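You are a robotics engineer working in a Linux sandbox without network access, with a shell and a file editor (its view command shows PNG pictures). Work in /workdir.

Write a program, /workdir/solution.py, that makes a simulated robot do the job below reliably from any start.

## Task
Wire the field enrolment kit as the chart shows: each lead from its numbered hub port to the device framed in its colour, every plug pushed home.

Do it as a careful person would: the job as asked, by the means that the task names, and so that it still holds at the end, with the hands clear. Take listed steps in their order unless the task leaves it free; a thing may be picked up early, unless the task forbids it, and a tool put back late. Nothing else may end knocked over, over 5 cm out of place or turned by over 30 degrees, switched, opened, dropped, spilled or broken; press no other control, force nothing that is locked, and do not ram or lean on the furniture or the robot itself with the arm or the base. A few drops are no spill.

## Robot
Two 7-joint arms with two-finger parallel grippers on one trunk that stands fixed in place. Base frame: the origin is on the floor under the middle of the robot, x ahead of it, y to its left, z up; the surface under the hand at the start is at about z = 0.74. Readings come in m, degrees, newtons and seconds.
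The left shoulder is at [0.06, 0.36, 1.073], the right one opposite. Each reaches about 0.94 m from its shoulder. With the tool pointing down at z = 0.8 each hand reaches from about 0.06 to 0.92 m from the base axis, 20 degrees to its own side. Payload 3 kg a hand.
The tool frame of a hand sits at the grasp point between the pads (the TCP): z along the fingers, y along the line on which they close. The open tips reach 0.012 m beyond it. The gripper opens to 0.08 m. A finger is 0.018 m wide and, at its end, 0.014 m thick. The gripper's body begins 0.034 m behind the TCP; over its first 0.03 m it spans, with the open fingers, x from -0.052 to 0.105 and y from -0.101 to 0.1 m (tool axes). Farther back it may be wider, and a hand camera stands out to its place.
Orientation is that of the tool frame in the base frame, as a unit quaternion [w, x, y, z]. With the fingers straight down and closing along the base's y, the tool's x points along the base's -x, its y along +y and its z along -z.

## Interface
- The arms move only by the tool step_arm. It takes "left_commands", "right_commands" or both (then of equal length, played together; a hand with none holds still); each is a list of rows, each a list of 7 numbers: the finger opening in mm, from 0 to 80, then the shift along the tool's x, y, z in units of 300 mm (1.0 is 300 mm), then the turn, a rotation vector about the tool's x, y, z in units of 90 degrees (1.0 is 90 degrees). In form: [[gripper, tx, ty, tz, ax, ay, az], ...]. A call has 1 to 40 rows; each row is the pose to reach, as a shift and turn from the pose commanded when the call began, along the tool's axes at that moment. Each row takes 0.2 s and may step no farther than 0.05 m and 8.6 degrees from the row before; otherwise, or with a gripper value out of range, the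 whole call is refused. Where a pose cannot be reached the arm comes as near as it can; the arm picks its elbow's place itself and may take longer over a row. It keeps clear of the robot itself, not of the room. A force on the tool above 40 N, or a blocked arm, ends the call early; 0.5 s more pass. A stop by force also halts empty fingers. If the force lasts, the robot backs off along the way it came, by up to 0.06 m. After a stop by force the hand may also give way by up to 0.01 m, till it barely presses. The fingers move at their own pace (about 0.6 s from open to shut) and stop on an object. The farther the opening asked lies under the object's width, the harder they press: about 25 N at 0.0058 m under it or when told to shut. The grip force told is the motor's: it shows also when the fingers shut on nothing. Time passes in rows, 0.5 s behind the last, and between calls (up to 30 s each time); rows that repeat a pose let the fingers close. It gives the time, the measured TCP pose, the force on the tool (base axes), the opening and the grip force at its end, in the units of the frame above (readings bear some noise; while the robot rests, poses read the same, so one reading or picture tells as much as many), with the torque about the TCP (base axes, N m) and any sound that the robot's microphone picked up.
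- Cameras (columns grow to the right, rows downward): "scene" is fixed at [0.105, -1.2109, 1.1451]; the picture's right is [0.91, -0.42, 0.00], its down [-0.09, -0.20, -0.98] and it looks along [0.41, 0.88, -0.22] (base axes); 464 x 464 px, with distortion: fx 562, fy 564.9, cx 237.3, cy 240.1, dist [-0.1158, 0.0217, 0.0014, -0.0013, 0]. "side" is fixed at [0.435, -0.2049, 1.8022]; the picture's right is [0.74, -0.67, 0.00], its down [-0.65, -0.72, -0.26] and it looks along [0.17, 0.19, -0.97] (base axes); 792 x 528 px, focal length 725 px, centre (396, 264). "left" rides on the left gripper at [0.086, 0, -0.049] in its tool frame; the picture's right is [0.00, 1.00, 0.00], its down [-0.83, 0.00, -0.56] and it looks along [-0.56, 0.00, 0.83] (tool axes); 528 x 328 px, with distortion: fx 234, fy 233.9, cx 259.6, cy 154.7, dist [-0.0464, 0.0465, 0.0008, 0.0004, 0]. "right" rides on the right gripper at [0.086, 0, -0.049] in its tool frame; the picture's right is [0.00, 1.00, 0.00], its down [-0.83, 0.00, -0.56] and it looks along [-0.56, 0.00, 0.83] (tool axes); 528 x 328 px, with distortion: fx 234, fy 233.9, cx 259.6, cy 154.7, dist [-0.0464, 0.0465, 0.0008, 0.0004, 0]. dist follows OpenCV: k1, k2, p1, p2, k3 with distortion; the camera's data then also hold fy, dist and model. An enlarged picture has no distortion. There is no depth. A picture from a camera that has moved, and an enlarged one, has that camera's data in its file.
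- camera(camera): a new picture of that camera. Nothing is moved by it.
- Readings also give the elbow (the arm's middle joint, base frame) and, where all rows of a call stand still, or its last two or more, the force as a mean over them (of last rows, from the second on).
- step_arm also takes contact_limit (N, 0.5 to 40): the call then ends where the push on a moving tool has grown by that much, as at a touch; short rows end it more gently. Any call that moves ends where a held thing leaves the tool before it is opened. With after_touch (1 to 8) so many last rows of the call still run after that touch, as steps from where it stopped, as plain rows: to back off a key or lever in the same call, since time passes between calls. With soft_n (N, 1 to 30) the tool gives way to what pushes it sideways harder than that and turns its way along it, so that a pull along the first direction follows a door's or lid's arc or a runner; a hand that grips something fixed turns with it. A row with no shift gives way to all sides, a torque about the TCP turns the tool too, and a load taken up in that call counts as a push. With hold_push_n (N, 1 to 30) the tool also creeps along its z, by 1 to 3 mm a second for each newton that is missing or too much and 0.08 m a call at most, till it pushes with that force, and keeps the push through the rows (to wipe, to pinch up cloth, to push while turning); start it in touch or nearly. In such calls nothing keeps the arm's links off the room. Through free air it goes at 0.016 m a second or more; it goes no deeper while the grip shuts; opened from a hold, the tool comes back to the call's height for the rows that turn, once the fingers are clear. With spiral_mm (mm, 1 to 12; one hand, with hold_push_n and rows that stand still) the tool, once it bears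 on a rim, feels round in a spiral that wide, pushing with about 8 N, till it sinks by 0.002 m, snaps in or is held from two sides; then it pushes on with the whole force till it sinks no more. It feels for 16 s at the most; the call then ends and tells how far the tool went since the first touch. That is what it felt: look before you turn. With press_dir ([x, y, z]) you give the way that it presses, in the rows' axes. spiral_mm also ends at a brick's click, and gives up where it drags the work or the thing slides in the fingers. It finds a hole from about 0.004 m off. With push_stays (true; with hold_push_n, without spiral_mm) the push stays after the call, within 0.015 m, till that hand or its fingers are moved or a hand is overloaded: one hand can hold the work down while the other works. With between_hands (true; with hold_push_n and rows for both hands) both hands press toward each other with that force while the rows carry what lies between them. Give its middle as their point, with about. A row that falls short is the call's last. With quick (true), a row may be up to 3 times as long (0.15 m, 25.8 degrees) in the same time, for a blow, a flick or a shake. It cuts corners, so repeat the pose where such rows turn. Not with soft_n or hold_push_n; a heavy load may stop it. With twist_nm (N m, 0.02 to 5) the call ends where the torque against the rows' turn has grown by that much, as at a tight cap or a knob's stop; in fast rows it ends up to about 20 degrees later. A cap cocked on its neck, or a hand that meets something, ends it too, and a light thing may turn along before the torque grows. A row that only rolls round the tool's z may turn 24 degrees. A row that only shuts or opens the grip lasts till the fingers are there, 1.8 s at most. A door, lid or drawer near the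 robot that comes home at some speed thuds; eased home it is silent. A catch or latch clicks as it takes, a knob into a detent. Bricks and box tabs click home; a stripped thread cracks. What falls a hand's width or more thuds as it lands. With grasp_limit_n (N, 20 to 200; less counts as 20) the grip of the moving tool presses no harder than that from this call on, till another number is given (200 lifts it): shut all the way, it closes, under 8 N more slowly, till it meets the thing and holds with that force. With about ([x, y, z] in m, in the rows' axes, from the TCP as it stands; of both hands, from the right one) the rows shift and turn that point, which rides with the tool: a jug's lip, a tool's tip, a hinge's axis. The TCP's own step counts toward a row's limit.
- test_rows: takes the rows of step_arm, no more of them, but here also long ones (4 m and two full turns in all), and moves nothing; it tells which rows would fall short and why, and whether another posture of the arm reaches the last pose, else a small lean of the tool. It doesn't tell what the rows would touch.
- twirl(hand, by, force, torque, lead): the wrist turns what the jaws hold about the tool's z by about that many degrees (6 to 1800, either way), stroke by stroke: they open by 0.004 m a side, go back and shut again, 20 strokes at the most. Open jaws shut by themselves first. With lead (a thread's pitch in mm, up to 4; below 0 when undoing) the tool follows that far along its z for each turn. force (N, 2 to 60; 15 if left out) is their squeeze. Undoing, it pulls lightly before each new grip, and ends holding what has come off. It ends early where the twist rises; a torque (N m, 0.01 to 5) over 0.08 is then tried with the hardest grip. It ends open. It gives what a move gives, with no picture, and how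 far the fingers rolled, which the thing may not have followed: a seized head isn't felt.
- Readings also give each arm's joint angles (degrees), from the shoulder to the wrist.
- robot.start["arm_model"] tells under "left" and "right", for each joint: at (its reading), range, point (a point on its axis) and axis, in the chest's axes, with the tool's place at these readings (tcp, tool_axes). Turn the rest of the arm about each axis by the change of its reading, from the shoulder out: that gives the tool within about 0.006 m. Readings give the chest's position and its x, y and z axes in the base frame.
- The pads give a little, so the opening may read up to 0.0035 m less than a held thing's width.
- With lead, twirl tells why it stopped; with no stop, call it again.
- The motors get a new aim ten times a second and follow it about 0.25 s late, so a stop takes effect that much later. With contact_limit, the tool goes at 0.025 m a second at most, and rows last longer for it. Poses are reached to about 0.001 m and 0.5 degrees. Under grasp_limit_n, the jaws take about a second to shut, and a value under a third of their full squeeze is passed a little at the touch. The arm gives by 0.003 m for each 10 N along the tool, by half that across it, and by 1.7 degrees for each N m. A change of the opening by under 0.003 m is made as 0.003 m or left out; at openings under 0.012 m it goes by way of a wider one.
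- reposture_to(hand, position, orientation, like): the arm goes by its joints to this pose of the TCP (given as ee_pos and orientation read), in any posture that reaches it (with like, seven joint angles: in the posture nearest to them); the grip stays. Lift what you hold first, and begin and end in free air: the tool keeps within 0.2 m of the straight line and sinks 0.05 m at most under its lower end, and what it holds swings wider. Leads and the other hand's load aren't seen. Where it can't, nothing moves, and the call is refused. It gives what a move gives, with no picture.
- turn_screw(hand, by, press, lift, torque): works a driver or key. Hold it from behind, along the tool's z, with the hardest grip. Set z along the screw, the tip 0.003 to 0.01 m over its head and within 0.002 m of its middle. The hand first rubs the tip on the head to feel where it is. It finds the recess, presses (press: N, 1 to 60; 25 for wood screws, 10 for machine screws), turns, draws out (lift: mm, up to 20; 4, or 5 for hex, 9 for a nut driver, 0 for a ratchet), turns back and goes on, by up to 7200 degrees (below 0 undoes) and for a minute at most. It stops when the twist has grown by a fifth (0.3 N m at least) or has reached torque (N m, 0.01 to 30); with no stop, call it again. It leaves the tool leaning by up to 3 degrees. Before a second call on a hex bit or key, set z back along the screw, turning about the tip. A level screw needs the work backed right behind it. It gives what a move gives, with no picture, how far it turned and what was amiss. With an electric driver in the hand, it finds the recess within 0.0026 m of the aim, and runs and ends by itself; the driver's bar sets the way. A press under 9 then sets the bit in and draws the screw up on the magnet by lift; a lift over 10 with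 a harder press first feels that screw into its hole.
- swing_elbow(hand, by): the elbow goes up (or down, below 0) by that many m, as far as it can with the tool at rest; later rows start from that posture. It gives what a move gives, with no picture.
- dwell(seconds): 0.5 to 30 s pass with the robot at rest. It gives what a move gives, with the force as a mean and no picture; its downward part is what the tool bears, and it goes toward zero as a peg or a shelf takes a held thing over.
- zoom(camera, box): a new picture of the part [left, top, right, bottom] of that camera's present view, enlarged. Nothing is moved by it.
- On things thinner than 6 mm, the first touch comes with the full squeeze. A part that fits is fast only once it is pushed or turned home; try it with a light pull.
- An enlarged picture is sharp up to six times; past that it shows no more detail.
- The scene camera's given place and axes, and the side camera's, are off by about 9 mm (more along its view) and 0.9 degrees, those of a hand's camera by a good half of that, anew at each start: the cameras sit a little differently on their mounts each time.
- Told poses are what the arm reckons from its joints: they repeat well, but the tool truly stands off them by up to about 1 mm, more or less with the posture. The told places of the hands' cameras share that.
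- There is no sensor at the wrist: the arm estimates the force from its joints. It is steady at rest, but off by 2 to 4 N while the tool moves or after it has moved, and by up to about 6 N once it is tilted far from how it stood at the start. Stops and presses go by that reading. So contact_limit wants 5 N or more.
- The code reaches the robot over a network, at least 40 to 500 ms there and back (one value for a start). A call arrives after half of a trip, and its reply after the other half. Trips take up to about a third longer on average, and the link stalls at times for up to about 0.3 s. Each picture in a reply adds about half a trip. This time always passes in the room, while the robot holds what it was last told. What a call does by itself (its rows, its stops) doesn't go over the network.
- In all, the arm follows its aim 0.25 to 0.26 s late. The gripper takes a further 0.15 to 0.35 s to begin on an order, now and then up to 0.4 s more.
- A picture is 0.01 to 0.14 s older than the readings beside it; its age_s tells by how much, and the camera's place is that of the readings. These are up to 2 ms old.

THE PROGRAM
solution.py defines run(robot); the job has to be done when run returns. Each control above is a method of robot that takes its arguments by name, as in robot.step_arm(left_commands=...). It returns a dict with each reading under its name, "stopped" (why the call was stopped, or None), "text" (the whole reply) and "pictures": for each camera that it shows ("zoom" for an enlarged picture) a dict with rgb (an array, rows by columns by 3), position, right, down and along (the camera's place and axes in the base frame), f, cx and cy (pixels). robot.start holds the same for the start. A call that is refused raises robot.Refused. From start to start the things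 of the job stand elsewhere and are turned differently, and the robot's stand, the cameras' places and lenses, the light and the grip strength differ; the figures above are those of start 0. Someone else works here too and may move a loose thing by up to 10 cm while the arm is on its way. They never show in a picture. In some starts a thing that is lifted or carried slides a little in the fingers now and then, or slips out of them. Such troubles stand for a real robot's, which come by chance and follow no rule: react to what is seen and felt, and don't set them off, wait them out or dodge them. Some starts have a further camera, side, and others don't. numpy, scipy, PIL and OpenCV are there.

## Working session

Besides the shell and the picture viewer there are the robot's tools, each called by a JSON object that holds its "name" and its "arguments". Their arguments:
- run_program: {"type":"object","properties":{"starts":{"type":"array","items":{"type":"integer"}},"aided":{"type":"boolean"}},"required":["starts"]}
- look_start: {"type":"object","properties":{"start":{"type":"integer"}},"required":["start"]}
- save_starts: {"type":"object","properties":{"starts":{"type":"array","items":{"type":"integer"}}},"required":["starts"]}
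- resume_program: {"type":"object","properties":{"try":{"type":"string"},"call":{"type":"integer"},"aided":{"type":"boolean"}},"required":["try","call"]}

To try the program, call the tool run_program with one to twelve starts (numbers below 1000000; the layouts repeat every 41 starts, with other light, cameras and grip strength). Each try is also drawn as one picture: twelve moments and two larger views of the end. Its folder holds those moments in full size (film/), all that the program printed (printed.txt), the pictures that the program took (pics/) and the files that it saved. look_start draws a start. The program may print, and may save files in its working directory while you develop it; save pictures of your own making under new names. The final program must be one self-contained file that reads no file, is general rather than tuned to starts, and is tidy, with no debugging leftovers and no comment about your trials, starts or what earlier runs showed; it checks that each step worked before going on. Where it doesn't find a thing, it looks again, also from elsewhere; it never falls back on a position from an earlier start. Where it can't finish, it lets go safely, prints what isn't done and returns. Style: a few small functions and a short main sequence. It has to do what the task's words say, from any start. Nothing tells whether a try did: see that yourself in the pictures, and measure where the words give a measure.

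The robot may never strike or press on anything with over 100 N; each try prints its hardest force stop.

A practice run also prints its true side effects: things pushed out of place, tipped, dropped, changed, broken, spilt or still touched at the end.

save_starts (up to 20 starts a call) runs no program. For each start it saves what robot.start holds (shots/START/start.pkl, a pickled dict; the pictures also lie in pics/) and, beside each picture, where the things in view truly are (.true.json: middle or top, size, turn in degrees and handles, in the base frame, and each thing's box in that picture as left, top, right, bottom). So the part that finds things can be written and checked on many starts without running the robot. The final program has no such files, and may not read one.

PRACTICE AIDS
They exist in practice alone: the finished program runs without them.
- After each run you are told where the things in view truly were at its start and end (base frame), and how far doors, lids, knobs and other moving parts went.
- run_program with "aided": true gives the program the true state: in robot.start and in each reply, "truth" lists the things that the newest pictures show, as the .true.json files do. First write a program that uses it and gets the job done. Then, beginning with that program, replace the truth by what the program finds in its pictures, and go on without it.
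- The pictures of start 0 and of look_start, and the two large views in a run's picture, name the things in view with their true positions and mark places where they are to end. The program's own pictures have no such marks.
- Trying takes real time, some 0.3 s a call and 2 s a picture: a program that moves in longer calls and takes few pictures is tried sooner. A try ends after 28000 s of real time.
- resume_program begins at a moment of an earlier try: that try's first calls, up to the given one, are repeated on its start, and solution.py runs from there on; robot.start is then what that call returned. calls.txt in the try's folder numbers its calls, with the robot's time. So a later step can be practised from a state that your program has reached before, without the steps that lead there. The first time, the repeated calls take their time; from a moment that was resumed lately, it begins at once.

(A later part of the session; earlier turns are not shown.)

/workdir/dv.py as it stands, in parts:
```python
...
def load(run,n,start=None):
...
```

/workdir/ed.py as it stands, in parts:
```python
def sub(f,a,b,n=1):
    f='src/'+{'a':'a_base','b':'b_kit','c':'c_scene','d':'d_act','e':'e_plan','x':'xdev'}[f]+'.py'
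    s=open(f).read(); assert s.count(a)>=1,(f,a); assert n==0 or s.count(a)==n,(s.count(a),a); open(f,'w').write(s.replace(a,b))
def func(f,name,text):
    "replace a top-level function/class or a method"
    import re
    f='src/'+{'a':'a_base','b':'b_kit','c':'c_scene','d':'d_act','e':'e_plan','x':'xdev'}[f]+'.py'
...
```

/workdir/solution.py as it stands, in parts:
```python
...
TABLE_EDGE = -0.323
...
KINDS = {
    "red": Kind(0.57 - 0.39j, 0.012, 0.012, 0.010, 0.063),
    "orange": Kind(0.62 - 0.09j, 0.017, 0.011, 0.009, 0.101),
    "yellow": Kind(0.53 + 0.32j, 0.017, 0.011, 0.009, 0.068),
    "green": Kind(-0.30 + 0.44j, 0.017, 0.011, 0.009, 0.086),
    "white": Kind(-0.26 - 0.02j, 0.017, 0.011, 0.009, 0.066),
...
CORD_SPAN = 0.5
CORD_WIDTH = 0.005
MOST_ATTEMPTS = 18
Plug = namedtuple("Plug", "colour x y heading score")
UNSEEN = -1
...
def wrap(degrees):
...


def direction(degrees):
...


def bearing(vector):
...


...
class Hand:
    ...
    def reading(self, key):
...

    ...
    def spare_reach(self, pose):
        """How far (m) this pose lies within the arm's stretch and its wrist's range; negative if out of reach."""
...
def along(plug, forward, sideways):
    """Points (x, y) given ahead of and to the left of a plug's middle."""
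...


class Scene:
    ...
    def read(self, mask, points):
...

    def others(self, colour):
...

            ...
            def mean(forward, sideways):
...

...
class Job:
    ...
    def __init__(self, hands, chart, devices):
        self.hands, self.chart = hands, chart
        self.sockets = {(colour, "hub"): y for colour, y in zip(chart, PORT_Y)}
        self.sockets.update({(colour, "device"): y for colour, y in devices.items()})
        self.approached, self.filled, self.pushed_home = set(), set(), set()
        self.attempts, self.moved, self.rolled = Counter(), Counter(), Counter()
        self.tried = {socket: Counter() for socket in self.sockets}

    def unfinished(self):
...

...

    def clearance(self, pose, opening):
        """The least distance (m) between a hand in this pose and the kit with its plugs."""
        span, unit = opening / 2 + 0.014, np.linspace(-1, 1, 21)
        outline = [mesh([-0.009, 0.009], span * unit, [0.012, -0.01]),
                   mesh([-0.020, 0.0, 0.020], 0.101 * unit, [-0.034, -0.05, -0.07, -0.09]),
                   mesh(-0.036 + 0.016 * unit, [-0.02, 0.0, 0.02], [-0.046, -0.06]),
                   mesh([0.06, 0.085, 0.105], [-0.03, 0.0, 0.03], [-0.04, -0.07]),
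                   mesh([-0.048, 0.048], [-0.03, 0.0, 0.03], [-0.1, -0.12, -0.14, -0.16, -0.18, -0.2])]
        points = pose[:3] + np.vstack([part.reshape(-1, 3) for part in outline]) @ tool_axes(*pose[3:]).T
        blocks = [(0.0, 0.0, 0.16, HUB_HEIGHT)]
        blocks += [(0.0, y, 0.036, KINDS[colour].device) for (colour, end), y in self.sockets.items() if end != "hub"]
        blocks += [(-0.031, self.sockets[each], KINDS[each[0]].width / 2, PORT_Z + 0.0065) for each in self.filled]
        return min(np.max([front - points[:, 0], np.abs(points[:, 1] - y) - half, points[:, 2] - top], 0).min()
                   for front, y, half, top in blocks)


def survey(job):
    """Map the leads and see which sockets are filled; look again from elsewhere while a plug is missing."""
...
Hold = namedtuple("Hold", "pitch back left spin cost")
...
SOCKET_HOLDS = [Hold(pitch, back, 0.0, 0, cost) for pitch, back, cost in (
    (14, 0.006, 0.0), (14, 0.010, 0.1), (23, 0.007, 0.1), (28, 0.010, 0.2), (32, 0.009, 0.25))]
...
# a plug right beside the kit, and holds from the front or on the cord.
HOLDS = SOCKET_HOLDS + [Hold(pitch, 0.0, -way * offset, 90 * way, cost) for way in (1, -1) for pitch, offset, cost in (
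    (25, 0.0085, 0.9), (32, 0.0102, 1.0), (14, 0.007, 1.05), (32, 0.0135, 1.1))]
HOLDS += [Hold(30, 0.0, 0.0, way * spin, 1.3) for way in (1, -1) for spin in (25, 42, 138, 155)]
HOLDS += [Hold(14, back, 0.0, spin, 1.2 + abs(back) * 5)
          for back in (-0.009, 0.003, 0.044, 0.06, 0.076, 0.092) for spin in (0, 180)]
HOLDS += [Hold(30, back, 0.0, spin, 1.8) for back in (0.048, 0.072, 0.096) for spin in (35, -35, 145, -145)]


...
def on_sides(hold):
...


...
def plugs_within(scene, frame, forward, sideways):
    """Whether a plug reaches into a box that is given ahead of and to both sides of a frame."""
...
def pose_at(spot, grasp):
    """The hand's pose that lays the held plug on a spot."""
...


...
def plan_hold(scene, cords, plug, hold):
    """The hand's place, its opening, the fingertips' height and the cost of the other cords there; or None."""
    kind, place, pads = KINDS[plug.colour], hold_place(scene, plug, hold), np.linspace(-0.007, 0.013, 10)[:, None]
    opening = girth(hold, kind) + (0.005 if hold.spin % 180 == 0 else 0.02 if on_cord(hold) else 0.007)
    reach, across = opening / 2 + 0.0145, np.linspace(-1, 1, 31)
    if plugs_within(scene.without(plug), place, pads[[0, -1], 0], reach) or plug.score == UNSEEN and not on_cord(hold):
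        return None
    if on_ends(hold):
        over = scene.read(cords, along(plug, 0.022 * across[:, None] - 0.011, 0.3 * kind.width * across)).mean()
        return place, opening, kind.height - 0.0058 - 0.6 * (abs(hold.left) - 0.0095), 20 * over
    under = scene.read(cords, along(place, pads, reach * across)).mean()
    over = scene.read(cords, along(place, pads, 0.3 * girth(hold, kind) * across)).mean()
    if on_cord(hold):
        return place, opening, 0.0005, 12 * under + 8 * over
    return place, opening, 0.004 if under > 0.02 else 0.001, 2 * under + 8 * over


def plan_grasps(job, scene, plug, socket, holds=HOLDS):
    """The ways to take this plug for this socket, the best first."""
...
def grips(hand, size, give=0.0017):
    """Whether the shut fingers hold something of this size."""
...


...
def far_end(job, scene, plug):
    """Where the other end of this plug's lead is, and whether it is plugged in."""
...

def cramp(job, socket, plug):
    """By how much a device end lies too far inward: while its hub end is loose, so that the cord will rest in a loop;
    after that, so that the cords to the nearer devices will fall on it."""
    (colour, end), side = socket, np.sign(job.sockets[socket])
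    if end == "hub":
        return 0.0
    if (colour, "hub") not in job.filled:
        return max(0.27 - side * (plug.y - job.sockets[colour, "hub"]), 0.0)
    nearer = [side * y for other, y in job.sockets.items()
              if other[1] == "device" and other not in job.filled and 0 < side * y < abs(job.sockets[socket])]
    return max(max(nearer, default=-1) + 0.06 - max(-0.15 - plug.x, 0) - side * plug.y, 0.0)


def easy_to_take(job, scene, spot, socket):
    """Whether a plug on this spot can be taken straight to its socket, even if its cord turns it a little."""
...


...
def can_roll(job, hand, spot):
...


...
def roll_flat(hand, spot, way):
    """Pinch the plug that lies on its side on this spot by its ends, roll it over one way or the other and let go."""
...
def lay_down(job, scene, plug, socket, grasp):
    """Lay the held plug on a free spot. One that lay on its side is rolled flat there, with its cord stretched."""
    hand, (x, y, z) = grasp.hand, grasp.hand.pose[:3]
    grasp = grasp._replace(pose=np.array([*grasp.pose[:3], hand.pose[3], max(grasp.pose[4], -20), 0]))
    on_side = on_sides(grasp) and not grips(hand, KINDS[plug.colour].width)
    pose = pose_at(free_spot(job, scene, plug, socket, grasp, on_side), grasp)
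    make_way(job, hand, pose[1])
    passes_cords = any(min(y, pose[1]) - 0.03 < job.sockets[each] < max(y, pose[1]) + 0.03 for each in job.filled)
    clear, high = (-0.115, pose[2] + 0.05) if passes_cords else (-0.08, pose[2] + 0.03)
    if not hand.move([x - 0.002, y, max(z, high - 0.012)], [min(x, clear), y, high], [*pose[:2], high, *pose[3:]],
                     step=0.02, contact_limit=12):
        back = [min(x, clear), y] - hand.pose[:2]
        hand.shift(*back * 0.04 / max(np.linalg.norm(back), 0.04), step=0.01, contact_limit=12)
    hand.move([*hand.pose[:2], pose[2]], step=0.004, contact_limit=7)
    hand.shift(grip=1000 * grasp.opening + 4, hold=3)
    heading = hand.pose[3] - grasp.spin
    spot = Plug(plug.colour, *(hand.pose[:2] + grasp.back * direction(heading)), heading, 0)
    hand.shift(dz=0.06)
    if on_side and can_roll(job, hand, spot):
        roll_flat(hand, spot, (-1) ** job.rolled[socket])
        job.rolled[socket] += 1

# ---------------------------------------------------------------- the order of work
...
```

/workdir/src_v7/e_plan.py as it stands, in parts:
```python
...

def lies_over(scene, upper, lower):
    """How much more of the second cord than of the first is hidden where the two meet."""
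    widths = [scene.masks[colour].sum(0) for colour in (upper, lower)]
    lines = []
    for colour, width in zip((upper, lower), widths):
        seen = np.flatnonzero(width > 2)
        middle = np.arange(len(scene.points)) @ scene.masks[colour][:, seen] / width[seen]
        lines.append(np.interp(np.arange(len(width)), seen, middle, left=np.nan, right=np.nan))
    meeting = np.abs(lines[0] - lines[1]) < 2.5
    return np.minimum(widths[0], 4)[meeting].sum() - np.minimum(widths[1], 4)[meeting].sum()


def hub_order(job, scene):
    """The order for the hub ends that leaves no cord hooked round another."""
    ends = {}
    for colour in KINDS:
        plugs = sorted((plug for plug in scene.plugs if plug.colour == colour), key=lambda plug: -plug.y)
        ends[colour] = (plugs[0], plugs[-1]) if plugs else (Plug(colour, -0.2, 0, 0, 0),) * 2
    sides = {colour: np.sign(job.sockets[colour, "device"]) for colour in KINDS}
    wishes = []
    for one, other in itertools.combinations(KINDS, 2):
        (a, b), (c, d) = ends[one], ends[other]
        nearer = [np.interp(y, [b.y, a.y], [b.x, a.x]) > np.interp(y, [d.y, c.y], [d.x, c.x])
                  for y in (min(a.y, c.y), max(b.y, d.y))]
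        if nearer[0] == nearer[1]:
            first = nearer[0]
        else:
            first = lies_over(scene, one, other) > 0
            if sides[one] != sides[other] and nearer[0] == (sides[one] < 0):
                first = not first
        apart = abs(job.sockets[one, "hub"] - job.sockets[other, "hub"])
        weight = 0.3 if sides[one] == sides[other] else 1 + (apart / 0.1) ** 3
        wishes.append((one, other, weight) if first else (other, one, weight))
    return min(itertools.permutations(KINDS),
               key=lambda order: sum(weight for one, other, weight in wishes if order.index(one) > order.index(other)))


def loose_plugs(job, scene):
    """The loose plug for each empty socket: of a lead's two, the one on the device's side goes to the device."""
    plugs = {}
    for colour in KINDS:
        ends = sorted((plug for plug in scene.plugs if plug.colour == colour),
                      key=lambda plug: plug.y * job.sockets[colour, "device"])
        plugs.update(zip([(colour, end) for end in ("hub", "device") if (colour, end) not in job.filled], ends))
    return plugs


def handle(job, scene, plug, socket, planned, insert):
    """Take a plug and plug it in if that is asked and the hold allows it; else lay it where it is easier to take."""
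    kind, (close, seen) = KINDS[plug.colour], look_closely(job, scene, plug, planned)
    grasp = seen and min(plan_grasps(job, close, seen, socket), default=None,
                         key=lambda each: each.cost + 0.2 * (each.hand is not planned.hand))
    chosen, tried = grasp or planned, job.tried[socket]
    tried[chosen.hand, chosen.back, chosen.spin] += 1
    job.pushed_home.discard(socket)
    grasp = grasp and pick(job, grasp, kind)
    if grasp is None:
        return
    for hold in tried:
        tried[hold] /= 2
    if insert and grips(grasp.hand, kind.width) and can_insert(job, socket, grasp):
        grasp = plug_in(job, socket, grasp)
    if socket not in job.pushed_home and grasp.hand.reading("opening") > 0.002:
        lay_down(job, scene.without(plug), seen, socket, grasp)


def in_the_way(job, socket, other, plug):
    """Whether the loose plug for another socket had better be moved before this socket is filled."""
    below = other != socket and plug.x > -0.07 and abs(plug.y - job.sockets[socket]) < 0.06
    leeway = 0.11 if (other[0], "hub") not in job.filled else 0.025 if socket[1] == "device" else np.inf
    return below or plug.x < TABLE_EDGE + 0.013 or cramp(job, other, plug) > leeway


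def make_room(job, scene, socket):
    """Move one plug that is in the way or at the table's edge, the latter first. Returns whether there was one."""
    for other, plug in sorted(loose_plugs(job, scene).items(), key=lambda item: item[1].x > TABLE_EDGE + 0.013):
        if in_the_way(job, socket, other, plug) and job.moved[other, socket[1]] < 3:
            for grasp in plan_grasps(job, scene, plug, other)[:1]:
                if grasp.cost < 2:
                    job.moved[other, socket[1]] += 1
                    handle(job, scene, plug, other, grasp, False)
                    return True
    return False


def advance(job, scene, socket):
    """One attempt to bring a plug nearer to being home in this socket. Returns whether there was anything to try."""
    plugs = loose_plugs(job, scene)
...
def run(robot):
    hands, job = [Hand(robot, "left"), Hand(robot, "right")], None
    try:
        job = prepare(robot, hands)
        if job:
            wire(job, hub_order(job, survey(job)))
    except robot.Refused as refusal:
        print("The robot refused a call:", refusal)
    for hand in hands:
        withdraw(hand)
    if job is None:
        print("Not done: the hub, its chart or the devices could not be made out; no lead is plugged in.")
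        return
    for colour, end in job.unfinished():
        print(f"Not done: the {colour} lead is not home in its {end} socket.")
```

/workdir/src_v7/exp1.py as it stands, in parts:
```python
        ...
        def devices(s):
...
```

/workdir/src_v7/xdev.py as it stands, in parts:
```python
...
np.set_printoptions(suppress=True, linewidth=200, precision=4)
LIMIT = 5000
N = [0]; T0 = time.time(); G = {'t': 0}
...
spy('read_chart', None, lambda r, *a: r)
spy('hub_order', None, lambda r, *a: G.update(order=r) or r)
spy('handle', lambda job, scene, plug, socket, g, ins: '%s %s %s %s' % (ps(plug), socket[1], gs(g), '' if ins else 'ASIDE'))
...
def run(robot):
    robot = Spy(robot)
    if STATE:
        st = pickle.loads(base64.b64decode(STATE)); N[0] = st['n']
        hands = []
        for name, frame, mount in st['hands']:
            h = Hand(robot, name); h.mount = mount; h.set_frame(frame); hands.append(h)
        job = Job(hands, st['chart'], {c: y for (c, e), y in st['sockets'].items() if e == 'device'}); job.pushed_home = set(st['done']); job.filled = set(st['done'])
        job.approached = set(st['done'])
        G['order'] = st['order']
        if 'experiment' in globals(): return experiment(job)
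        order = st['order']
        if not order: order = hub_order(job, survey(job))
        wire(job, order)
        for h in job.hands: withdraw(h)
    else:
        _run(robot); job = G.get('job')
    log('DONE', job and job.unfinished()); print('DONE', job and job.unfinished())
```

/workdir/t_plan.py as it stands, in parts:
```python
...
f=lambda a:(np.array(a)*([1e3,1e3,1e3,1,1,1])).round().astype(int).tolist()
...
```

```bash
cd /workdir && cat ends.py pairs.py t_drag.py sm.py && ls runs | tail -30
```

```text
"last survey of each start of a batch"
import sys
from dv import *
num=lambda f:int(f.split('/')[-1][1:].split('_')[0].split('.')[0])
r=.001/float(sys.argv[1]); xs=np.arange(.04,-.34,-r); ys=np.arange(.56,-.56,-r); P=S.mesh(xs,ys,.0055); ims=[]
items=[]
for a in sys.argv[2:]:
    run,_,n=a.partition(':'); items+=[(x,n) for x in (glob.glob('runs/'+run) or sorted(glob.glob('runs/%s*'%run)))]
for run,n in items:
    ss=sorted(map(num,glob.glob(run+'/s[0-9]*.pkl')))
    if not ss: continue
    n=max(k for k in ss if k<=int(n)) if n else ss[-1]; prev=max([k for k in ss if k<n],default=-1)
    im=np.zeros(P.shape,np.float32); best=np.full(P.shape[:2],9.)
    for p in [p for p in sorted(glob.glob(run+'/p*_survey.pkl'),key=num) if prev<num(p)<=n][:2]:
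        v=V(p); t=v.sample(P); d=np.where(t.sum(2)>0,np.linalg.norm(P-v.origin,axis=-1),9); m=d<best; im[m]=t[m]; best=np.minimum(best,d)
    im=u8(im*min(1.6,150/np.median(im[...,1])))
    for p in pickle.load(open(run+'/s%03d.pkl'%n,'rb'))['plugs']:
        p=S.Plug(*p); q=lambda a:(int((.56-a[1])/r),int((.04-a[0])/r)); a,b=S.along(p,0,0),S.along(p,.03,0)
        cv2.line(im,q(a),q(b),(0,0,0),1); cv2.circle(im,q(a),2,(0,0,0),-1)
    cv2.putText(im,run[5:]+':%d'%n,(3,14),0,.5,(0,255,255),1); ims.append(im)
sheet(ims,2)
"pairs.py scale RUN:call ...: before and after"
import sys,glob,subprocess
num=lambda f:int(f.split('/')[-1][1:].split('.')[0]); out=[]
for a in sys.argv[2:]:
    r,n=a.split(':'); ss=sorted(map(num,glob.glob('runs/%s/s[0-9]*.pkl'%r))); out+=[a,'%s:%d'%(r,min(s for s in ss if s>int(n)))]
subprocess.run(['python3','ends.py',sys.argv[1]]+out)
"steps in which other leads' plugs were dragged far"
import sys,re
from dv import *
num=lambda f:int(f.split('/')[-1][1:].split('_')[0].split('.')[0])
tot=0;big=[]
for r in sorted(sum([glob.glob('runs/%s*'%a) for a in sys.argv[1:]],[])):
    ss=sorted(map(num,glob.glob(r+'/s[0-9]*.pkl')))
    H={}
    for l in open(r+'/log.txt'):
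        m=re.match(r'\[(\d+) .*\] handle (\w+)\((\S+) (\S+) (\S+) \S+ (\w+)',l)
        if m: H[int(m[1])]=m.groups()[1:]
    st={n:pickle.load(open(r+'/s%03d.pkl'%n,'rb')) for n in ss}; out=[]
    for a,b in zip(ss,ss[1:]):
        if a not in H: continue
        tot+=1; h=H[a]; moved=[]
        for p in st[a]['plugs']:
            q=[q for q in st[b]['plugs'] if q[0]==p[0]]
            if p[0][:3]==h[0] or not q or p[4]<.7: continue
            d=min(np.hypot(x[1]-p[1],x[2]-p[2]) for x in q)
            if d>.1: moved.append('%s%.0f'%(p[0][:3],d*100))
        if moved: out.append('%d:%s-%s%s[%s]'%(a,h[0],h[4][:3],'' if len(st[b]['done'])>len(st[a]['done']) else '~',' '.join(moved)))
    print(r[5:],len(H),' '.join(out[:5]))
#!/usr/bin/env python3
"""sm.py run [colour filter]: one line per attempt"""
import sys,re,glob
flt=sys.argv[2:] 
for r in sorted(glob.glob('runs/%s'%sys.argv[1]) or glob.glob('runs/%s*'%sys.argv[1])):
    if not glob.glob(r+'/log.txt'): continue
    out=[];cur=None
    for l in open(r+'/log.txt'):
        m=re.match(r'\[(\d+) t=(\d+) r=(\d+)\] (.*)',l)
        if not m: continue
        n,t,rr,x=m.groups(); x=x.strip()
        o=re.search(r'op (\S+)',x)
        if o: op=o[1]
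        if x.startswith('handle'):
            a=re.match(r'handle (\S+ \S+ \S+) (\S+)\) (\w+) (\w) \(.*\) (b\S+ s\S+ c\S+) ?(\w*)',x); cur=['%s %s) %s %s'%(n,a[1],a[3][:3],a[6][:1])]; out.append(cur)
        elif x.startswith('reseat'): cur=[n+' '+x]; out.append(cur)
        elif cur is None: continue
        elif x.startswith('look_closely -> None'): cur.append('GONE')
        elif x.startswith('look_closely') and 'SURVEY' in x: cur.append('NOLOOK')
        elif x.startswith('pick -> MISS'): cur.append('MISS'+op)
        elif x.startswith('pick -> ok'): cur.append('op'+op)
        elif x.startswith('pick '): a=x.split(); cur.append('%s p%.0f %s %s'%(a[1],float(a[6]),a[8],a[9])); op='-'
        elif x.startswith('see_held'): cur.append('h'+x.split('lift ')[1].replace(' tilt ','/'))
        elif x.startswith('plug_in ->'): cur.append('IN' if 'True' in x else 'FAIL')
        elif x.startswith('free_spot'): cur.append('lay'+re.search(r'\((-\S+ \S+ \S+)',x)[1].replace(' ',',')+('(side)' if 'True' in x else ''))
        elif x.startswith('roll_flat'): cur.append('rolled%.0f'%(1e3*float(x.split('->')[1])))
        elif x.startswith('>') and 'pop' in x: cur.append('POP')
        elif x.startswith('>') and ('force' in x or 'blocked' in x): cur.append('FORCE')
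        elif x.startswith('>') and ('left the' in x or 'slip' in x or 'thud' in x): cur.append('SLIP')
        elif x.startswith('>') and 'out of reach' in x and 'reach' not in cur: cur.append('reach')
    print('==',r,len(out),'attempts; real',rr,'s')
    for c in out:
        if not flt or any(f in ' '.join(c) for f in flt): print('  ',' '.join(c))
024_start3
024_start37
024_start39
024_start4
024_start5
025_start11
025_start12
025_start14
025_start19
025_start2
025_start25
025_start37
025_start38
025_start6
025_start7
025_start8
025_start9
026_start2
027_start12
027_start14
027_start15
027_start17
027_start18
027_start19
027_start20
027_start21
027_start22
027_start37
027_start7
027_start8
```

```bash
cd /workdir && python3 sm.py 027_37 | head -60; python3 t_drag.py 027
```

```text
027_start12 35 153:ora-hub~[whi23 blu18]
027_start14 26 178:ora-hub[yel31 blu28] 343:yel-dev~[pur10]
027_start15 31 
027_start17 35 258:blu-hub[ora26] 284:red-hub[ora19 blu29] 324:gre-hub[ora18]
027_start18 40 343:yel-hub[blu19] 452:pur-dev~[whi24] 479:yel-dev[whi25] 511:ora-dev~[whi25]
027_start19 53 94:ora-hub[whi23] 135:blu-hub~[ora44] 194:ora-hub~[blu24] 214:ora-hub~[whi24] 254:yel-hub[ora12]
027_start20 19 
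027_start21 23 149:ora-hub[blu31]
027_start22 30 91:whi-hub~[yel46] 361:blu-dev~[yel29] 375:ora-dev[yel29] 431:blu-dev~[red22] 445:red-dev~[blu10]
027_start37 35 207:blu-hub[ora15] 291:pur-hub[red27] 532:red-dev~[gre13] 860:red-dev[pur12]
027_start7 32 238:red-hub[yel12] 304:yel-hub[red15] 561:whi-dev[ora13]
027_start8 21 
```

```bash
cd /workdir && python3 - <<'P'
import glob,subprocess
num=lambda f:int(f.split('/')[-1][1:].split('.')[0])
a=[]
for r in ['027_start12','027_start14','027_start15','027_start17','027_start19','027_start20','027_start22','027_start37']:
    a.append('%s:%d'%(r,min(map(num,glob.glob('runs/%s/s[0-9]*.pkl'%r)))))
subprocess.run(['python3','ends.py','0.75']+a)
P
```

```text
(no output)
```

View /workdir/v/m.png

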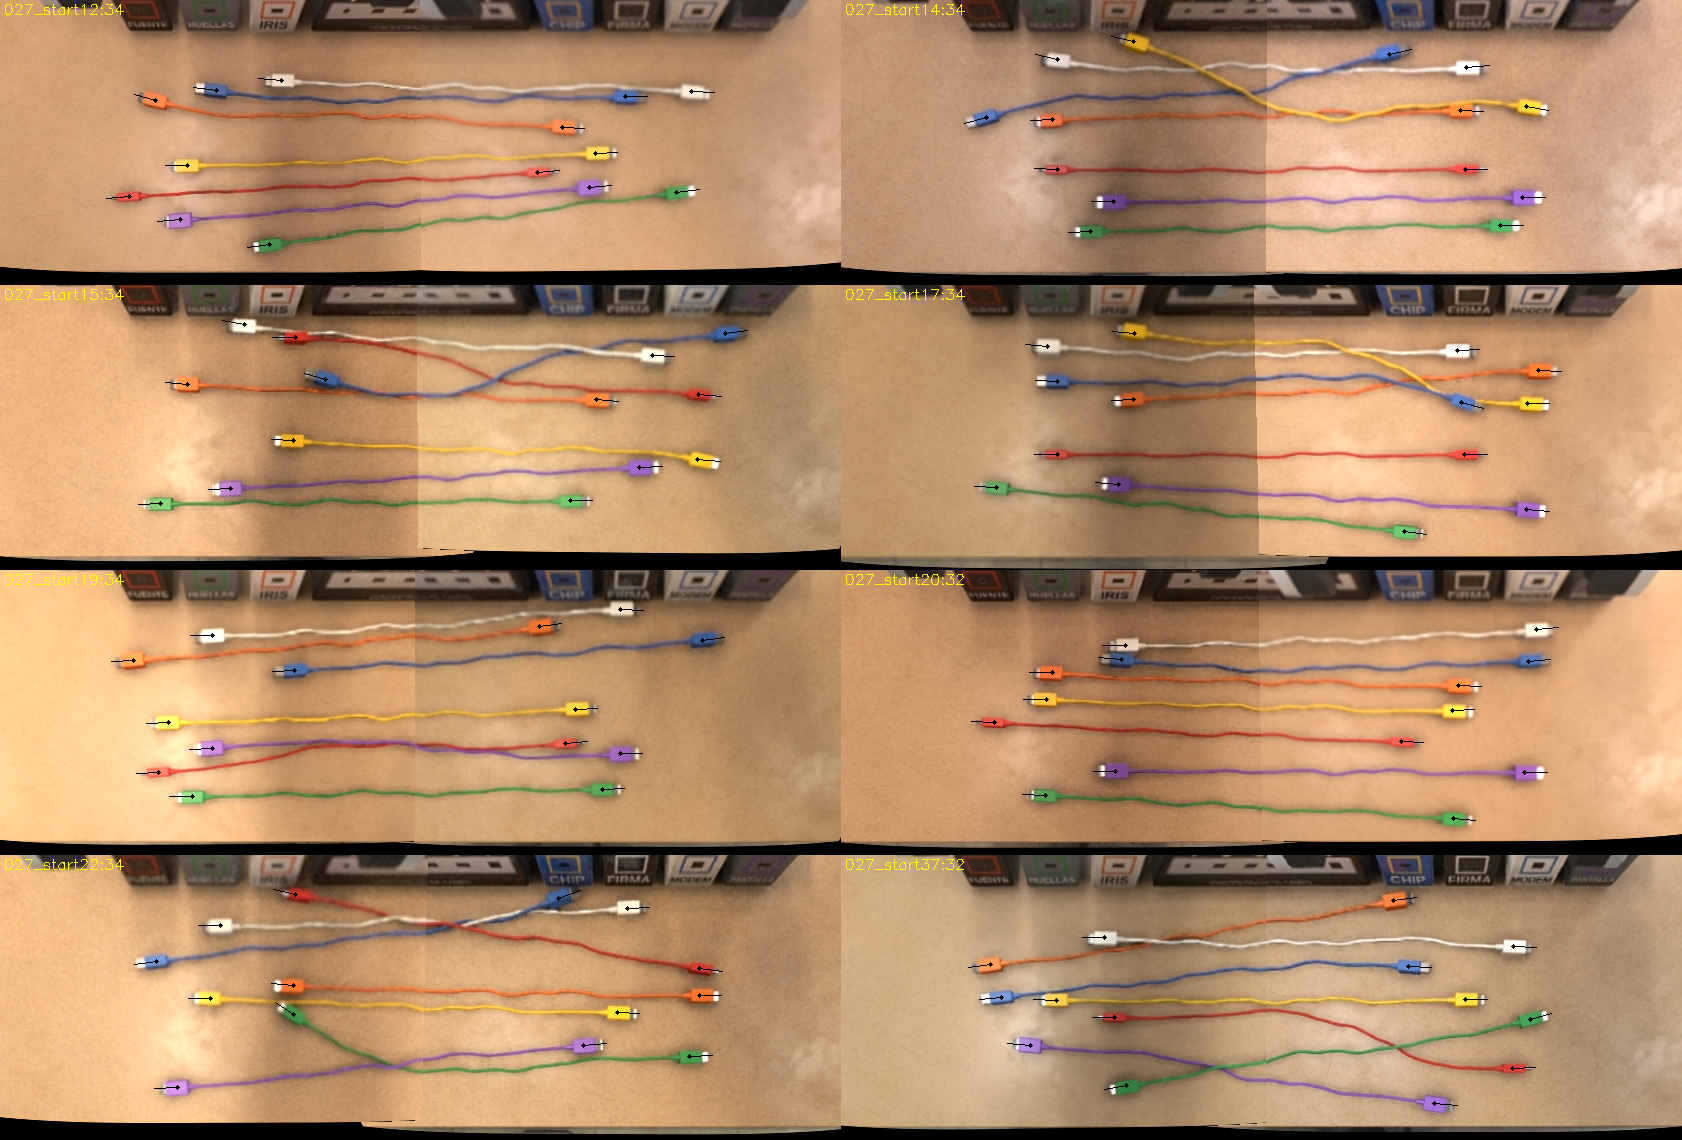

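```bash
cd /workdir && cat > t_aside.py <<'P'
"what ASIDE drags did to the other leads"
import sys,re
from dv import *
num=lambda f:int(f.split('/')[-1][1:].split('_')[0].split('.')[0])
for r in sorted(sum([glob.glob('runs/%s*'%a) for a in sys.argv[1:]],[])):
    ss=sorted(map(num,glob.glob(r+'/s[0-9]*.pkl')))
    H={}
    for l in open(r+'/log.txt'):
        m=re.match(r'\[(\d+) .*\] handle (\w+)\((\S+) (\S+) (\S+) \S+ (\w+).*ASIDE',l)
        if m: H[int(m[1])]=m.groups()[1:]
    st={n:pickle.load(open(r+'/s%03d.pkl'%n,'rb')) for n in ss}; out=[]
    for a,b in zip(ss,ss[1:]):
        if a not in H or len(st[a]['done'])>=7: continue
        h=H[a]; moved=[]; own=0
        for p in st[a]['plugs']:
            q=[q for q in st[b]['plugs'] if q[0]==p[0]]
            if not q or p[4]<.7: continue
            d=min(np.hypot(x[1]-p[1],x[2]-p[2]) for x in q)
            if p[0][:3]==h[0]: own=max(own,d)
            elif d>.025: moved.append('%s%.0f'%(p[0][:3],d*100))
        out.append('%d:%s-%s%.0f[%s]'%(a,h[0],h[4][:3],own*100,' '.join(moved)))
    print(r[5:],' '.join(out))
P
python3 t_aside.py 027 025; cat dv.py; cat t_plan.py; cat t_why.py
```

```text
025_start11 26:red-dev22[] 40:ora-dev27[] 54:pur-dev16[] 80:yel-dev22[blu3] 96:blu-hub10[]
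025_start12 38:blu-dev12[] 52:pur-dev13[] 66:blu-hub6[] 379:whi-dev7[]
025_start14 38:red-dev12[] 52:blu-dev25[] 99:yel-dev16[gre7 gre5]
025_start19 311:whi-dev7[]
025_start2 38:ora-dev24[] 52:blu-dev2[]
025_start25 38:ora-dev17[] 52:blu-dev14[] 66:pur-dev28[]
025_start37 36:red-dev20[] 52:blu-dev19[] 68:pur-dev11[] 88:pur-dev2[] 105:pur-dev6[] 290:gre-dev17[]
025_start38 38:red-dev22[yel20] 68:blu-dev24[] 166:blu-hub12[] 249:gre-dev12[]
025_start6 38:red-dev22[] 53:blu-dev12[]
025_start7 62:red-dev21[] 87:yel-dev13[] 103:yel-hub8[]
025_start8 38:red-dev19[]
025_start9 38:red-dev24[] 53:yel-dev12[] 71:blu-dev24[] 123:blu-hub5[ora3]
027_start12 38:blu-dev11[] 52:pur-dev13[] 66:blu-hub6[] 237:ora-dev16[red6 red7] 317:ora-dev21[red7 red8] 453:whi-dev12[pur5] 468:blu-dev5[]
027_start14 38:red-dev10[] 52:blu-dev24[]
027_start15 38:red-dev24[] 209:pur-dev4[]
027_start17 38:red-dev10[] 52:ora-dev18[] 67:blu-dev26[]
027_start18 38:red-dev19[] 52:blu-dev13[] 68:pur-dev12[] 452:pur-dev5[whi24]
027_start19 163:ora-dev10[] 279:ora-dev8[yel4] 341:ora-dev5[] 381:ora-dev9[pur6] 397:whi-dev18[red20 ora3 ora12] 413:red-dev20[ora10 whi13 blu13] 429:whi-dev13[red20 ora4 ora10 blu10] 445:red-dev21[ora12 whi13 blu3] 464:whi-dev13[red16] 479:red-dev16[ora11 whi13] 496:ora-dev15[] 526:blu-dev18[ora3 yel4 whi3] 541:pur-dev14[red5 ora6 whi3]
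027_start20 36:blu-hub14[]
027_start21 38:red-dev17[] 54:blu-dev14[]
027_start22 38:red-dev26[] 53:ora-dev19[] 73:pur-dev13[]
027_start37 36:red-dev19[] 52:blu-dev18[] 68:pur-dev0[] 84:pur-dev11[] 106:pur-dev21[]
027_start7 62:red-dev20[] 87:yel-dev11[] 261:yel-dev15[]
027_start8 38:red-dev18[]
import pickle, numpy as np, cv2, glob
import solution as S
def V(f):
    d=pickle.load(open(f,'rb')); v=S.View(d[0],d[1],d[2]); v.d=d; return v
def u8(a): return np.ascontiguousarray(np.clip(a,0,255).astype(np.uint8)[...,::-1])
def sheet(ims,cols,out='v/m.png'):
    ims=list(ims)
    H=max(i.shape[0] for i in ims); W=max(i.shape[1] for i in ims)
    ims=[np.pad(i,((0,H-i.shape[0]),(0,W-i.shape[1]),(0,0))) for i in ims]
    while len(ims)%cols: ims.append(ims[0]*0)
    cv2.imwrite(out,np.vstack([np.hstack(ims[i:i+cols]) for i in range(0,len(ims),cols)]))
def tk(v,name=None):
    "truth in kit frame"
    out=[]
    for t in v.d[5] or []:
        if 'plug' in t['name']:
            c=S.turn('z',-v.d[1][3])@(np.array(t['centre'])-v.d[1][:3]); out.append((t['name'].split()[0],c,S.wrap(t['yaw']+90-v.d[1][3]),t['tilt']))
    return out
class FakeRobot:
    def __init__(s,n=0): s.start=pickle.load(open('shots/%d/start.pkl'%n,'rb'))
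def load(run,n,start=None):
    "job and scene at survey n"
    run=sorted(glob.glob('runs/%s*'%run))[0]; start=int(run.split('start')[1])%41 if start is None else start
    num=lambda f:int(f.split('/')[-1][1:].split('_')[0].split('.')[0])
    st=pickle.load(open(run+'/s%03d.pkl'%n,'rb')); r=FakeRobot(start); hands=[]
    for name,frame,mount in st['hands']:
        h=S.Hand(r,name); h.mount=mount; h.set_frame(frame); hands.append(h)
    job=S.Job(hands,st['chart'],{c:y for (c,e),y in st['sockets'].items() if e=='device'}); job.filled=set(st['done']); job.pushed_home=set(st['done'])
    prev=max([num(f) for f in glob.glob(run+'/s[0-9]*.pkl') if num(f)<n],default=-1)
    views=[V(p) for p in sorted(glob.glob(run+'/p*_survey.pkl'),key=num) if prev<num(p)<=n]
    sc=S.Scene()
    for v in views: sc.add(v)
    return job,sc,views
"what the planner would do at these surveys"
from dv import *
import sys,time
f=lambda a:(np.array(a)*([1e3,1e3,1e3,1,1,1])).round().astype(int).tolist()
for a in sys.argv[1:]:
    run,_,n=a.partition(':'); ss=sorted(int(x.split('/s')[-1][:-4]) for x in glob.glob('runs/%s/s[0-9]*.pkl'%run))
    n=ss[0] if not n else ss[-1] if n=='e' else min(ss,key=lambda s:abs(s-int(n)))
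    job,sc,views=load(run,n); print(run,n)
    sc.plugs=[p for c in S.KINDS for p in [e for e in sc.plugs if e.colour==c][:job.loose_ends(c)]]
    for s,p in S.loose_plugs(job,sc).items():
        g=S.plan_grasps(job,sc,p,s); cr=S.cramp(job,s,p.y)
        if g and S.can_insert(job,s,g[0]) and cr<.11: continue
        t=time.time(); spot=None
        if g: g[0].hand.pose=g[0].pose; spot=f(S.free_spot(job,sc.without(p),p,s,g[0],False))
        print('  %s %s %.0f %.0f %.0f'%(*s,p.x*1e3,p.y*1e3,p.heading),'CRAMP' if cr>.11 else '',g and (g[0].hand.name[0],f(g[0].pose),g[0].back,g[0].spin,round(float(g[0].cost),2)),spot,'%.1fs'%(time.time()-t))
"t_why.py RUN CALL colour end: why holds are rejected"
import sys
from dv import *
job,sc,views=load(sys.argv[1],int(sys.argv[2])); socket=(sys.argv[3],sys.argv[4])
ends=[[p for p in sc.plugs if p.colour==c] for c in S.KINDS]
sc.plugs=[p for c,ps in zip(S.KINDS,ends) for p in ps[:job.loose_ends(c)]]
plug=S.loose_plugs(job,sc)[socket]; print(plug,[(n,(c*1e3).round(),round(h)) for n,c,h,_ in tk(views[-1]) if n==socket[0]])
cords=sc.others(plug.colour); out=[]
for hold in S.HOLDS:
    plan=S.plan_hold(sc,cords,plug,hold); s='p%d b%.0f l%.0f s%d:'%(hold.pitch,hold.back*1e3,hold.left*1e3,hold.spin)
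    if not plan: out.append(s+'plug'); continue
    place,opening,height,crowd=plan; r=[]
    for hand in job.hands:
        yaw=S.wrap(place.heading+45*hand.side)-45*hand.side
        pose=np.array([place.x,place.y,height+S.low_edge(hold.pitch),yaw,hold.pitch,0]); r.append('%.0f'%(1e3*hand.spare_reach(pose)))
    c=job.clearance(pose,opening)
    if c>-float(sys.argv[5] if len(sys.argv)>5 else 8)/1e3: out.append(s+' clr%.1f reach%s cr%.2f'%(c*1e3,'/'.join(r),crowd))
print(' | '.join(out))
```

```bash
cd /workdir && cat > e1.py <<'P'
from ed import *
sub('a','CORD_WIDTH = 0.005\n','CORD_WIDTH = 0.005\nSPREAD_Y = 0.52\n')
# holds
sub('d','''HOLDS = SOCKET_HOLDS + [Hold(pitch, 0.0, -way * offset, 90 * way, cost) for way in (1, -1) for pitch, offset, cost in (
    (25, 0.0085, 0.9), (32, 0.0102, 1.0), (14, 0.007, 1.05), (32, 0.0135, 1.1))]
HOLDS += [Hold(30, 0.0, 0.0, way * spin, 1.3) for way in (1, -1) for spin in (25, 42, 138, 155)]
HOLDS += [Hold(14, back, 0.0, spin, 1.2 + abs(back) * 5)
          for back in (-0.009, 0.003, 0.044, 0.06, 0.076, 0.092) for spin in (0, 180)]
HOLDS += [Hold(30, back, 0.0, spin, 1.8) for back in (0.048, 0.072, 0.096) for spin in (35, -35, 145, -145)]
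''','''HOLDS = SOCKET_HOLDS + [Hold(pitch, 0.0, -way * offset, 90 * way, 0.5 + 45 * offset + 0.012 * abs(pitch - 25))
                        for way in (1, -1) for pitch in (14, 20, 25, 32) for offset in (0.008, 0.0105, 0.013, 0.015)]
HOLDS += [Hold(pitch, 0.0, 0.0, way * spin, 1.3)
          for way in (1, -1) for pitch in (14, 22, 30) for spin in (25, 42, 138, 155)]
HOLDS += [Hold(14, back, 0.0, spin, 1.2 + abs(back) * 5)
          for back in (-0.009, 0.003, 0.044, 0.06, 0.076, 0.092) for spin in (0, 180)]
HOLDS += [Hold(pitch, back, 0.0, spin, 1.8)
          for pitch in (14, 22, 30) for back in (0.048, 0.072, 0.096) for spin in (35, -35, 145, -145)]
''')
sub('d','''        return place, opening, kind.height - 0.0058 - 0.6 * (abs(hold.left) - 0.0095), 20 * over
''','''        cos, sin = direction(hold.pitch)
        heel = abs(hold.left) - 0.006 + 0.009 * cos - 0.012 * sin
        return place, opening, kind.height - 0.0027 - heel * sin / cos, 20 * over
''')
sub('d','self.attempts, self.moved, self.rolled = Counter(), Counter(), Counter()','self.attempts, self.moved, self.crooked = Counter(), Counter(), Counter()')
sub('d','''    def clearance(self''','''    def side(self, colour):
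        return np.sign(self.sockets[colour, "device"])

    def clearance(self''')
func('d','cramp','''
def cramp(job, socket, plug):
    """How far a loose plug lies from where no cord will fall on it. While its hub end is loose, a lead is to lie
    stretched out from before the hub to its device's side; after that, its plug beyond the nearer devices."""
    (colour, end), side = socket, job.side(socket[0])
    if end == "hub":
        return np.clip(abs(plug.y) - 0.04, 0, 0.04)
    if (colour, "hub") not in job.filled:
        return max(SPREAD_Y - side * plug.y, 0.0)
    nearer = [side * y for other, y in job.sockets.items()
              if other[1] == "device" and other not in job.filled and 0 < side * y < abs(job.sockets[socket])]
    return max(max(nearer, default=-1) + 0.06 - max(-0.15 - plug.x, 0) - side * plug.y, 0.0)
''')
func('d','free_spot','''
def lane_for(job, scene, plug, socket):
    """The x at which to lay a plug: its own, or for a device end one that leaves room for those nearer the kit."""
    side = job.side(plug.colour)
    nearer = {other.colour for other in scene.plugs if job.side(other.colour) == side and side * other.y > 0.1
              and other.x > plug.x}
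    return min(plug.x, -0.118 - 0.045 * len(nearer)) if socket[1] == "device" else plug.x


def rate_spots(job, scene, plug, socket, grasp, stretch):
    """The spots on which the held plug could be laid, each after its cost, the cheapest first."""
    (anchor, plugged), lane, spots = far_end(job, scene, plug), lane_for(job, scene, plug, socket), []
    cords, unit = scene.others(plug.colour), np.linspace(-1, 1, 13)
    taut = CORD_SPAN if stretch else np.hypot(plug.x - anchor[0], plug.y - anchor[1])
    for x, y in itertools.product(np.arange(-0.262, -0.11, 0.009), np.linspace(-SPREAD_Y, SPREAD_Y, 71)):
        span, outward = np.linalg.norm([x, y] - anchor), bearing([x, y] - anchor)
        if (plugged and span > CORD_SPAN) or np.hypot(x - plug.x, y - plug.y) < 0.03:
            continue
        headings = {np.clip(plug.heading, -most, most) for most in (100, 75, 50)} | {np.clip(outward, -100, 100)}
        for heading in {outward} if stretch else headings:
            spot = Plug(plug.colour, x, y, heading, 0)
            under = scene.read(cords, along(spot, 0.03 * unit[:, None], 0.026 * unit)).mean(0)
            way = (0.6 * np.linalg.norm(pose_at(spot, grasp)[:2] - grasp.hand.pose[:2]) + 2.5 * abs(x - lane)
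                   + 0.003 * abs(wrap(heading - plug.heading)))
            lie = ((4 if stretch else 1) * max(taut - span, 0) + 3 * max(span - CORD_SPAN - 0.045, 0)
                   + 0.004 * max(abs(wrap(heading - outward)) - 60, 0) * (span > 0.4))
            place = under.mean() + 3 * under[3:10].mean() + 8 * cramp(job, socket, spot) + 2 * max(-0.22 - x, 0)
            spots.append((way + lie + place, spot))
    return sorted(spots)


def free_spot(job, scene, plug, socket, grasp, stretch):
    """A spot for the held plug where it is easy to take again; if asked, to roll over with its cord stretched."""
    best = (np.inf, plug)
    for cost, spot in rate_spots(job, scene, plug, socket, grasp, stretch):
        if cost >= best[0]:
            break
        pose = pose_at(spot, grasp)
        if (grasp.hand.spare_reach(pose) > 0 and job.clearance(pose, grasp.opening) > 0.003
                and not plugs_within(scene, spot, (-0.036 - grasp.back, 0.05 if stretch else 0.036), 0.032)):
            cost += 0.4 * (stretch and not can_roll(job, grasp.hand, spot))
            best = min(best, (cost + 0.8 * (not easy_to_take(job, scene, spot, socket)), spot))
    return best[1]
''')
sub('d','''    on_side = on_sides(grasp) and not grips(hand, KINDS[plug.colour].width)
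''','''    crooked = on_sides(grasp) and not grips(hand, KINDS[plug.colour].width)
    job.crooked[socket] += crooked
    on_side = crooked and (hand.reading("opening") < KINDS[plug.colour].width or job.crooked[socket] > 1)
''')
sub('d','''        roll_flat(hand, spot, (-1) ** job.rolled[socket])
        job.rolled[socket] += 1
''','''        roll_flat(hand, spot, -(-1) ** job.crooked[socket])
''')
func('e','lies_over','')
func('e','hub_order','')
sub('e','''def handle(job''','''def harm(job, first, second):
    """How badly a lead that goes into the hub first will lie on the loose hub end of another, or hook its cord."""
    port, other_port = job.sockets[first.colour, "hub"], job.sockets[second.colour, "hub"]
    crosses = np.clip((second.x + 0.03 - min(first.x, -0.15)) / 0.06, 0, 1)
    covers = np.clip((0.065 - abs(second.y - port - 0.02 * job.side(first.colour))) / 0.04, 0, 1)
    hooks = (job.side(second.colour) * np.diff([second.y, port, other_port]) > 0).all()
    return crosses * (1.5 * covers + hooks * (0.5 + 13 * abs(other_port - port))) + 0.05 * (abs(port) < abs(other_port))


def work_order(job, scene):
    """The hub's ports in the order that does least harm, then the devices from the hub outward."""
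    plugs = [plug for socket, plug in loose_plugs(job, scene).items() if socket[1] == "hub"]
    harms = {pair: harm(job, *pair) for pair in itertools.permutations(plugs, 2)}
    best = min(itertools.permutations(plugs), key=lambda order: sum(map(harms.get, itertools.combinations(order, 2))))
    ports = [(plug.colour, "hub") for plug in best]
    return sorted(job.unfinished(), key=lambda socket: (socket[1] == "device", ports.index(socket) if socket in ports
                                                        else -1, abs(job.sockets[socket])))


def handle(job''')
sub('e','leeway = 0.11 if','leeway = 0.045 if')
func('e','make_room','''
def make_room(job, scene, socket):
    """Move one plug that is in the way: first from the table's edge, then device ends from the far lanes to the near.
    Returns whether there was one."""
    for other, plug in sorted(loose_plugs(job, scene).items(),
                              key=lambda item: (item[1].x > TABLE_EDGE + 0.013, item[0][1], item[1].x)):
        if in_the_way(job, socket, other, plug) and job.moved[other, socket[1]] < 3:
            for grasp in plan_grasps(job, scene, plug, other)[:1]:
                if grasp.cost < 2:
                    job.moved[other, socket[1]] += 1
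                    handle(job, scene, plug, other, grasp, False)
                    return True
    return False
''')
func('e','wire','''
def wire(job):
    """Spread the leads out, then plug in the hub ends and the device ends; a stubborn one waits for the others."""
    while True:
        scene = survey(job)
        todo = [socket for socket in work_order(job, scene) if job.attempts[socket] < MOST_ATTEMPTS]
        todo.sort(key=lambda socket: job.attempts[socket] // 6)
        if not any(make_room(job, scene, socket) or advance(job, scene, socket) for socket in todo):
            return
''')
sub('e','wire(job, hub_order(job, survey(job)))','wire(job)')
sub('e','key=lambda plug: plug.y * job.sockets[colour, "device"])','key=lambda plug: plug.y * job.side(colour))')
sub('x',"spy('hub_order', None, lambda r, *a: G.update(order=r) or r)","spy('work_order', None, lambda r, *a: ' '.join(c[:3] for c, e in r if e == 'hub'))")
sub('x','''        order = st['order']
        if not order: order = hub_order(job, survey(job))
        wire(job, order)
''','''        wire(job)
''')
sub('x','LIMIT = 5000','LIMIT = 4500')
P
python3 e1.py && python3 - <<'P'
import re
s=open('/workdir/src/e_plan.py').read()
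s=re.sub(r'(the order of work\n)\n+',r'\1\n',s); s=re.sub(r'\n{4,}','\n\n\n',s)
open('/workdir/src/e_plan.py','w').write(s)
P
./b.sh && head -20 src/e_plan.py && awk 'length>120{print FILENAME": "FNR}' solution.py; cat t_reach.py
```

```text
# ---------------------------------------------------------------- the order of work

def loose_plugs(job, scene):
    """The loose plug for each empty socket: of a lead's two, the one on the device's side goes to the device."""
    plugs = {}
    for colour in KINDS:
        ends = sorted((plug for plug in scene.plugs if plug.colour == colour),
                      key=lambda plug: plug.y * job.side(colour))
        plugs.update(zip([(colour, end) for end in ("hub", "device") if (colour, end) not in job.filled], ends))
    return plugs


def harm(job, first, second):
    """How badly a lead that goes into the hub first will lie on the loose hub end of another, or hook its cord."""
    port, other_port = job.sockets[first.colour, "hub"], job.sockets[second.colour, "hub"]
    crosses = np.clip((second.x + 0.03 - min(first.x, -0.15)) / 0.06, 0, 1)
    covers = np.clip((0.065 - abs(second.y - port - 0.02 * job.side(first.colour))) / 0.04, 0, 1)
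    hooks = (job.side(second.colour) * np.diff([second.y, port, other_port]) > 0).all()
    return crosses * (1.5 * covers + hooks * (0.5 + 13 * abs(other_port - port))) + 0.05 * (abs(port) < abs(other_port))
from dv import *
import json
chart=['red','orange','white','green','yellow','purple','blue']; dev=dict(red=.3598,green=.2782,orange=.1974,yellow=-.1974,white=-.2773,blue=-.3574,purple=-.4375)
H=[(14,.006),(14,.010),(20,.012),(24,.007),(24,.011),(28,.010),(32,.009)]
for n in range(40):
    r=FakeRobot(n); hands=[S.Hand(r,k) for k in('left','right')]
    best=max(S.match_hub(S.View(r.start['pictures'][h.name],h.frame,h.mount)) for h in hands)
    for h in hands: h.set_frame([best[1],best[2],.74,0])
    job=S.Job(hands,chart,dev); job.filled=set(job.sockets); out=[]
    for s in job.sockets:
        job.filled=set(job.sockets)-{s}
        ok=[(p,b) for p,b in H if any(S.can_insert(job,s,S.Grasp(h,np.array([0,0,.001+S.low_edge(p),0,p,0]),0,b,0,0,0)) for h in hands)]
        if len(ok)<4: out.append('%s-%s %s'%(s[0][:3],s[1][0],[(p,int(b*1e3)) for p,b in ok]))
    print(n,'%.2f %.3f %.3f'%best,'; '.join(out))
```

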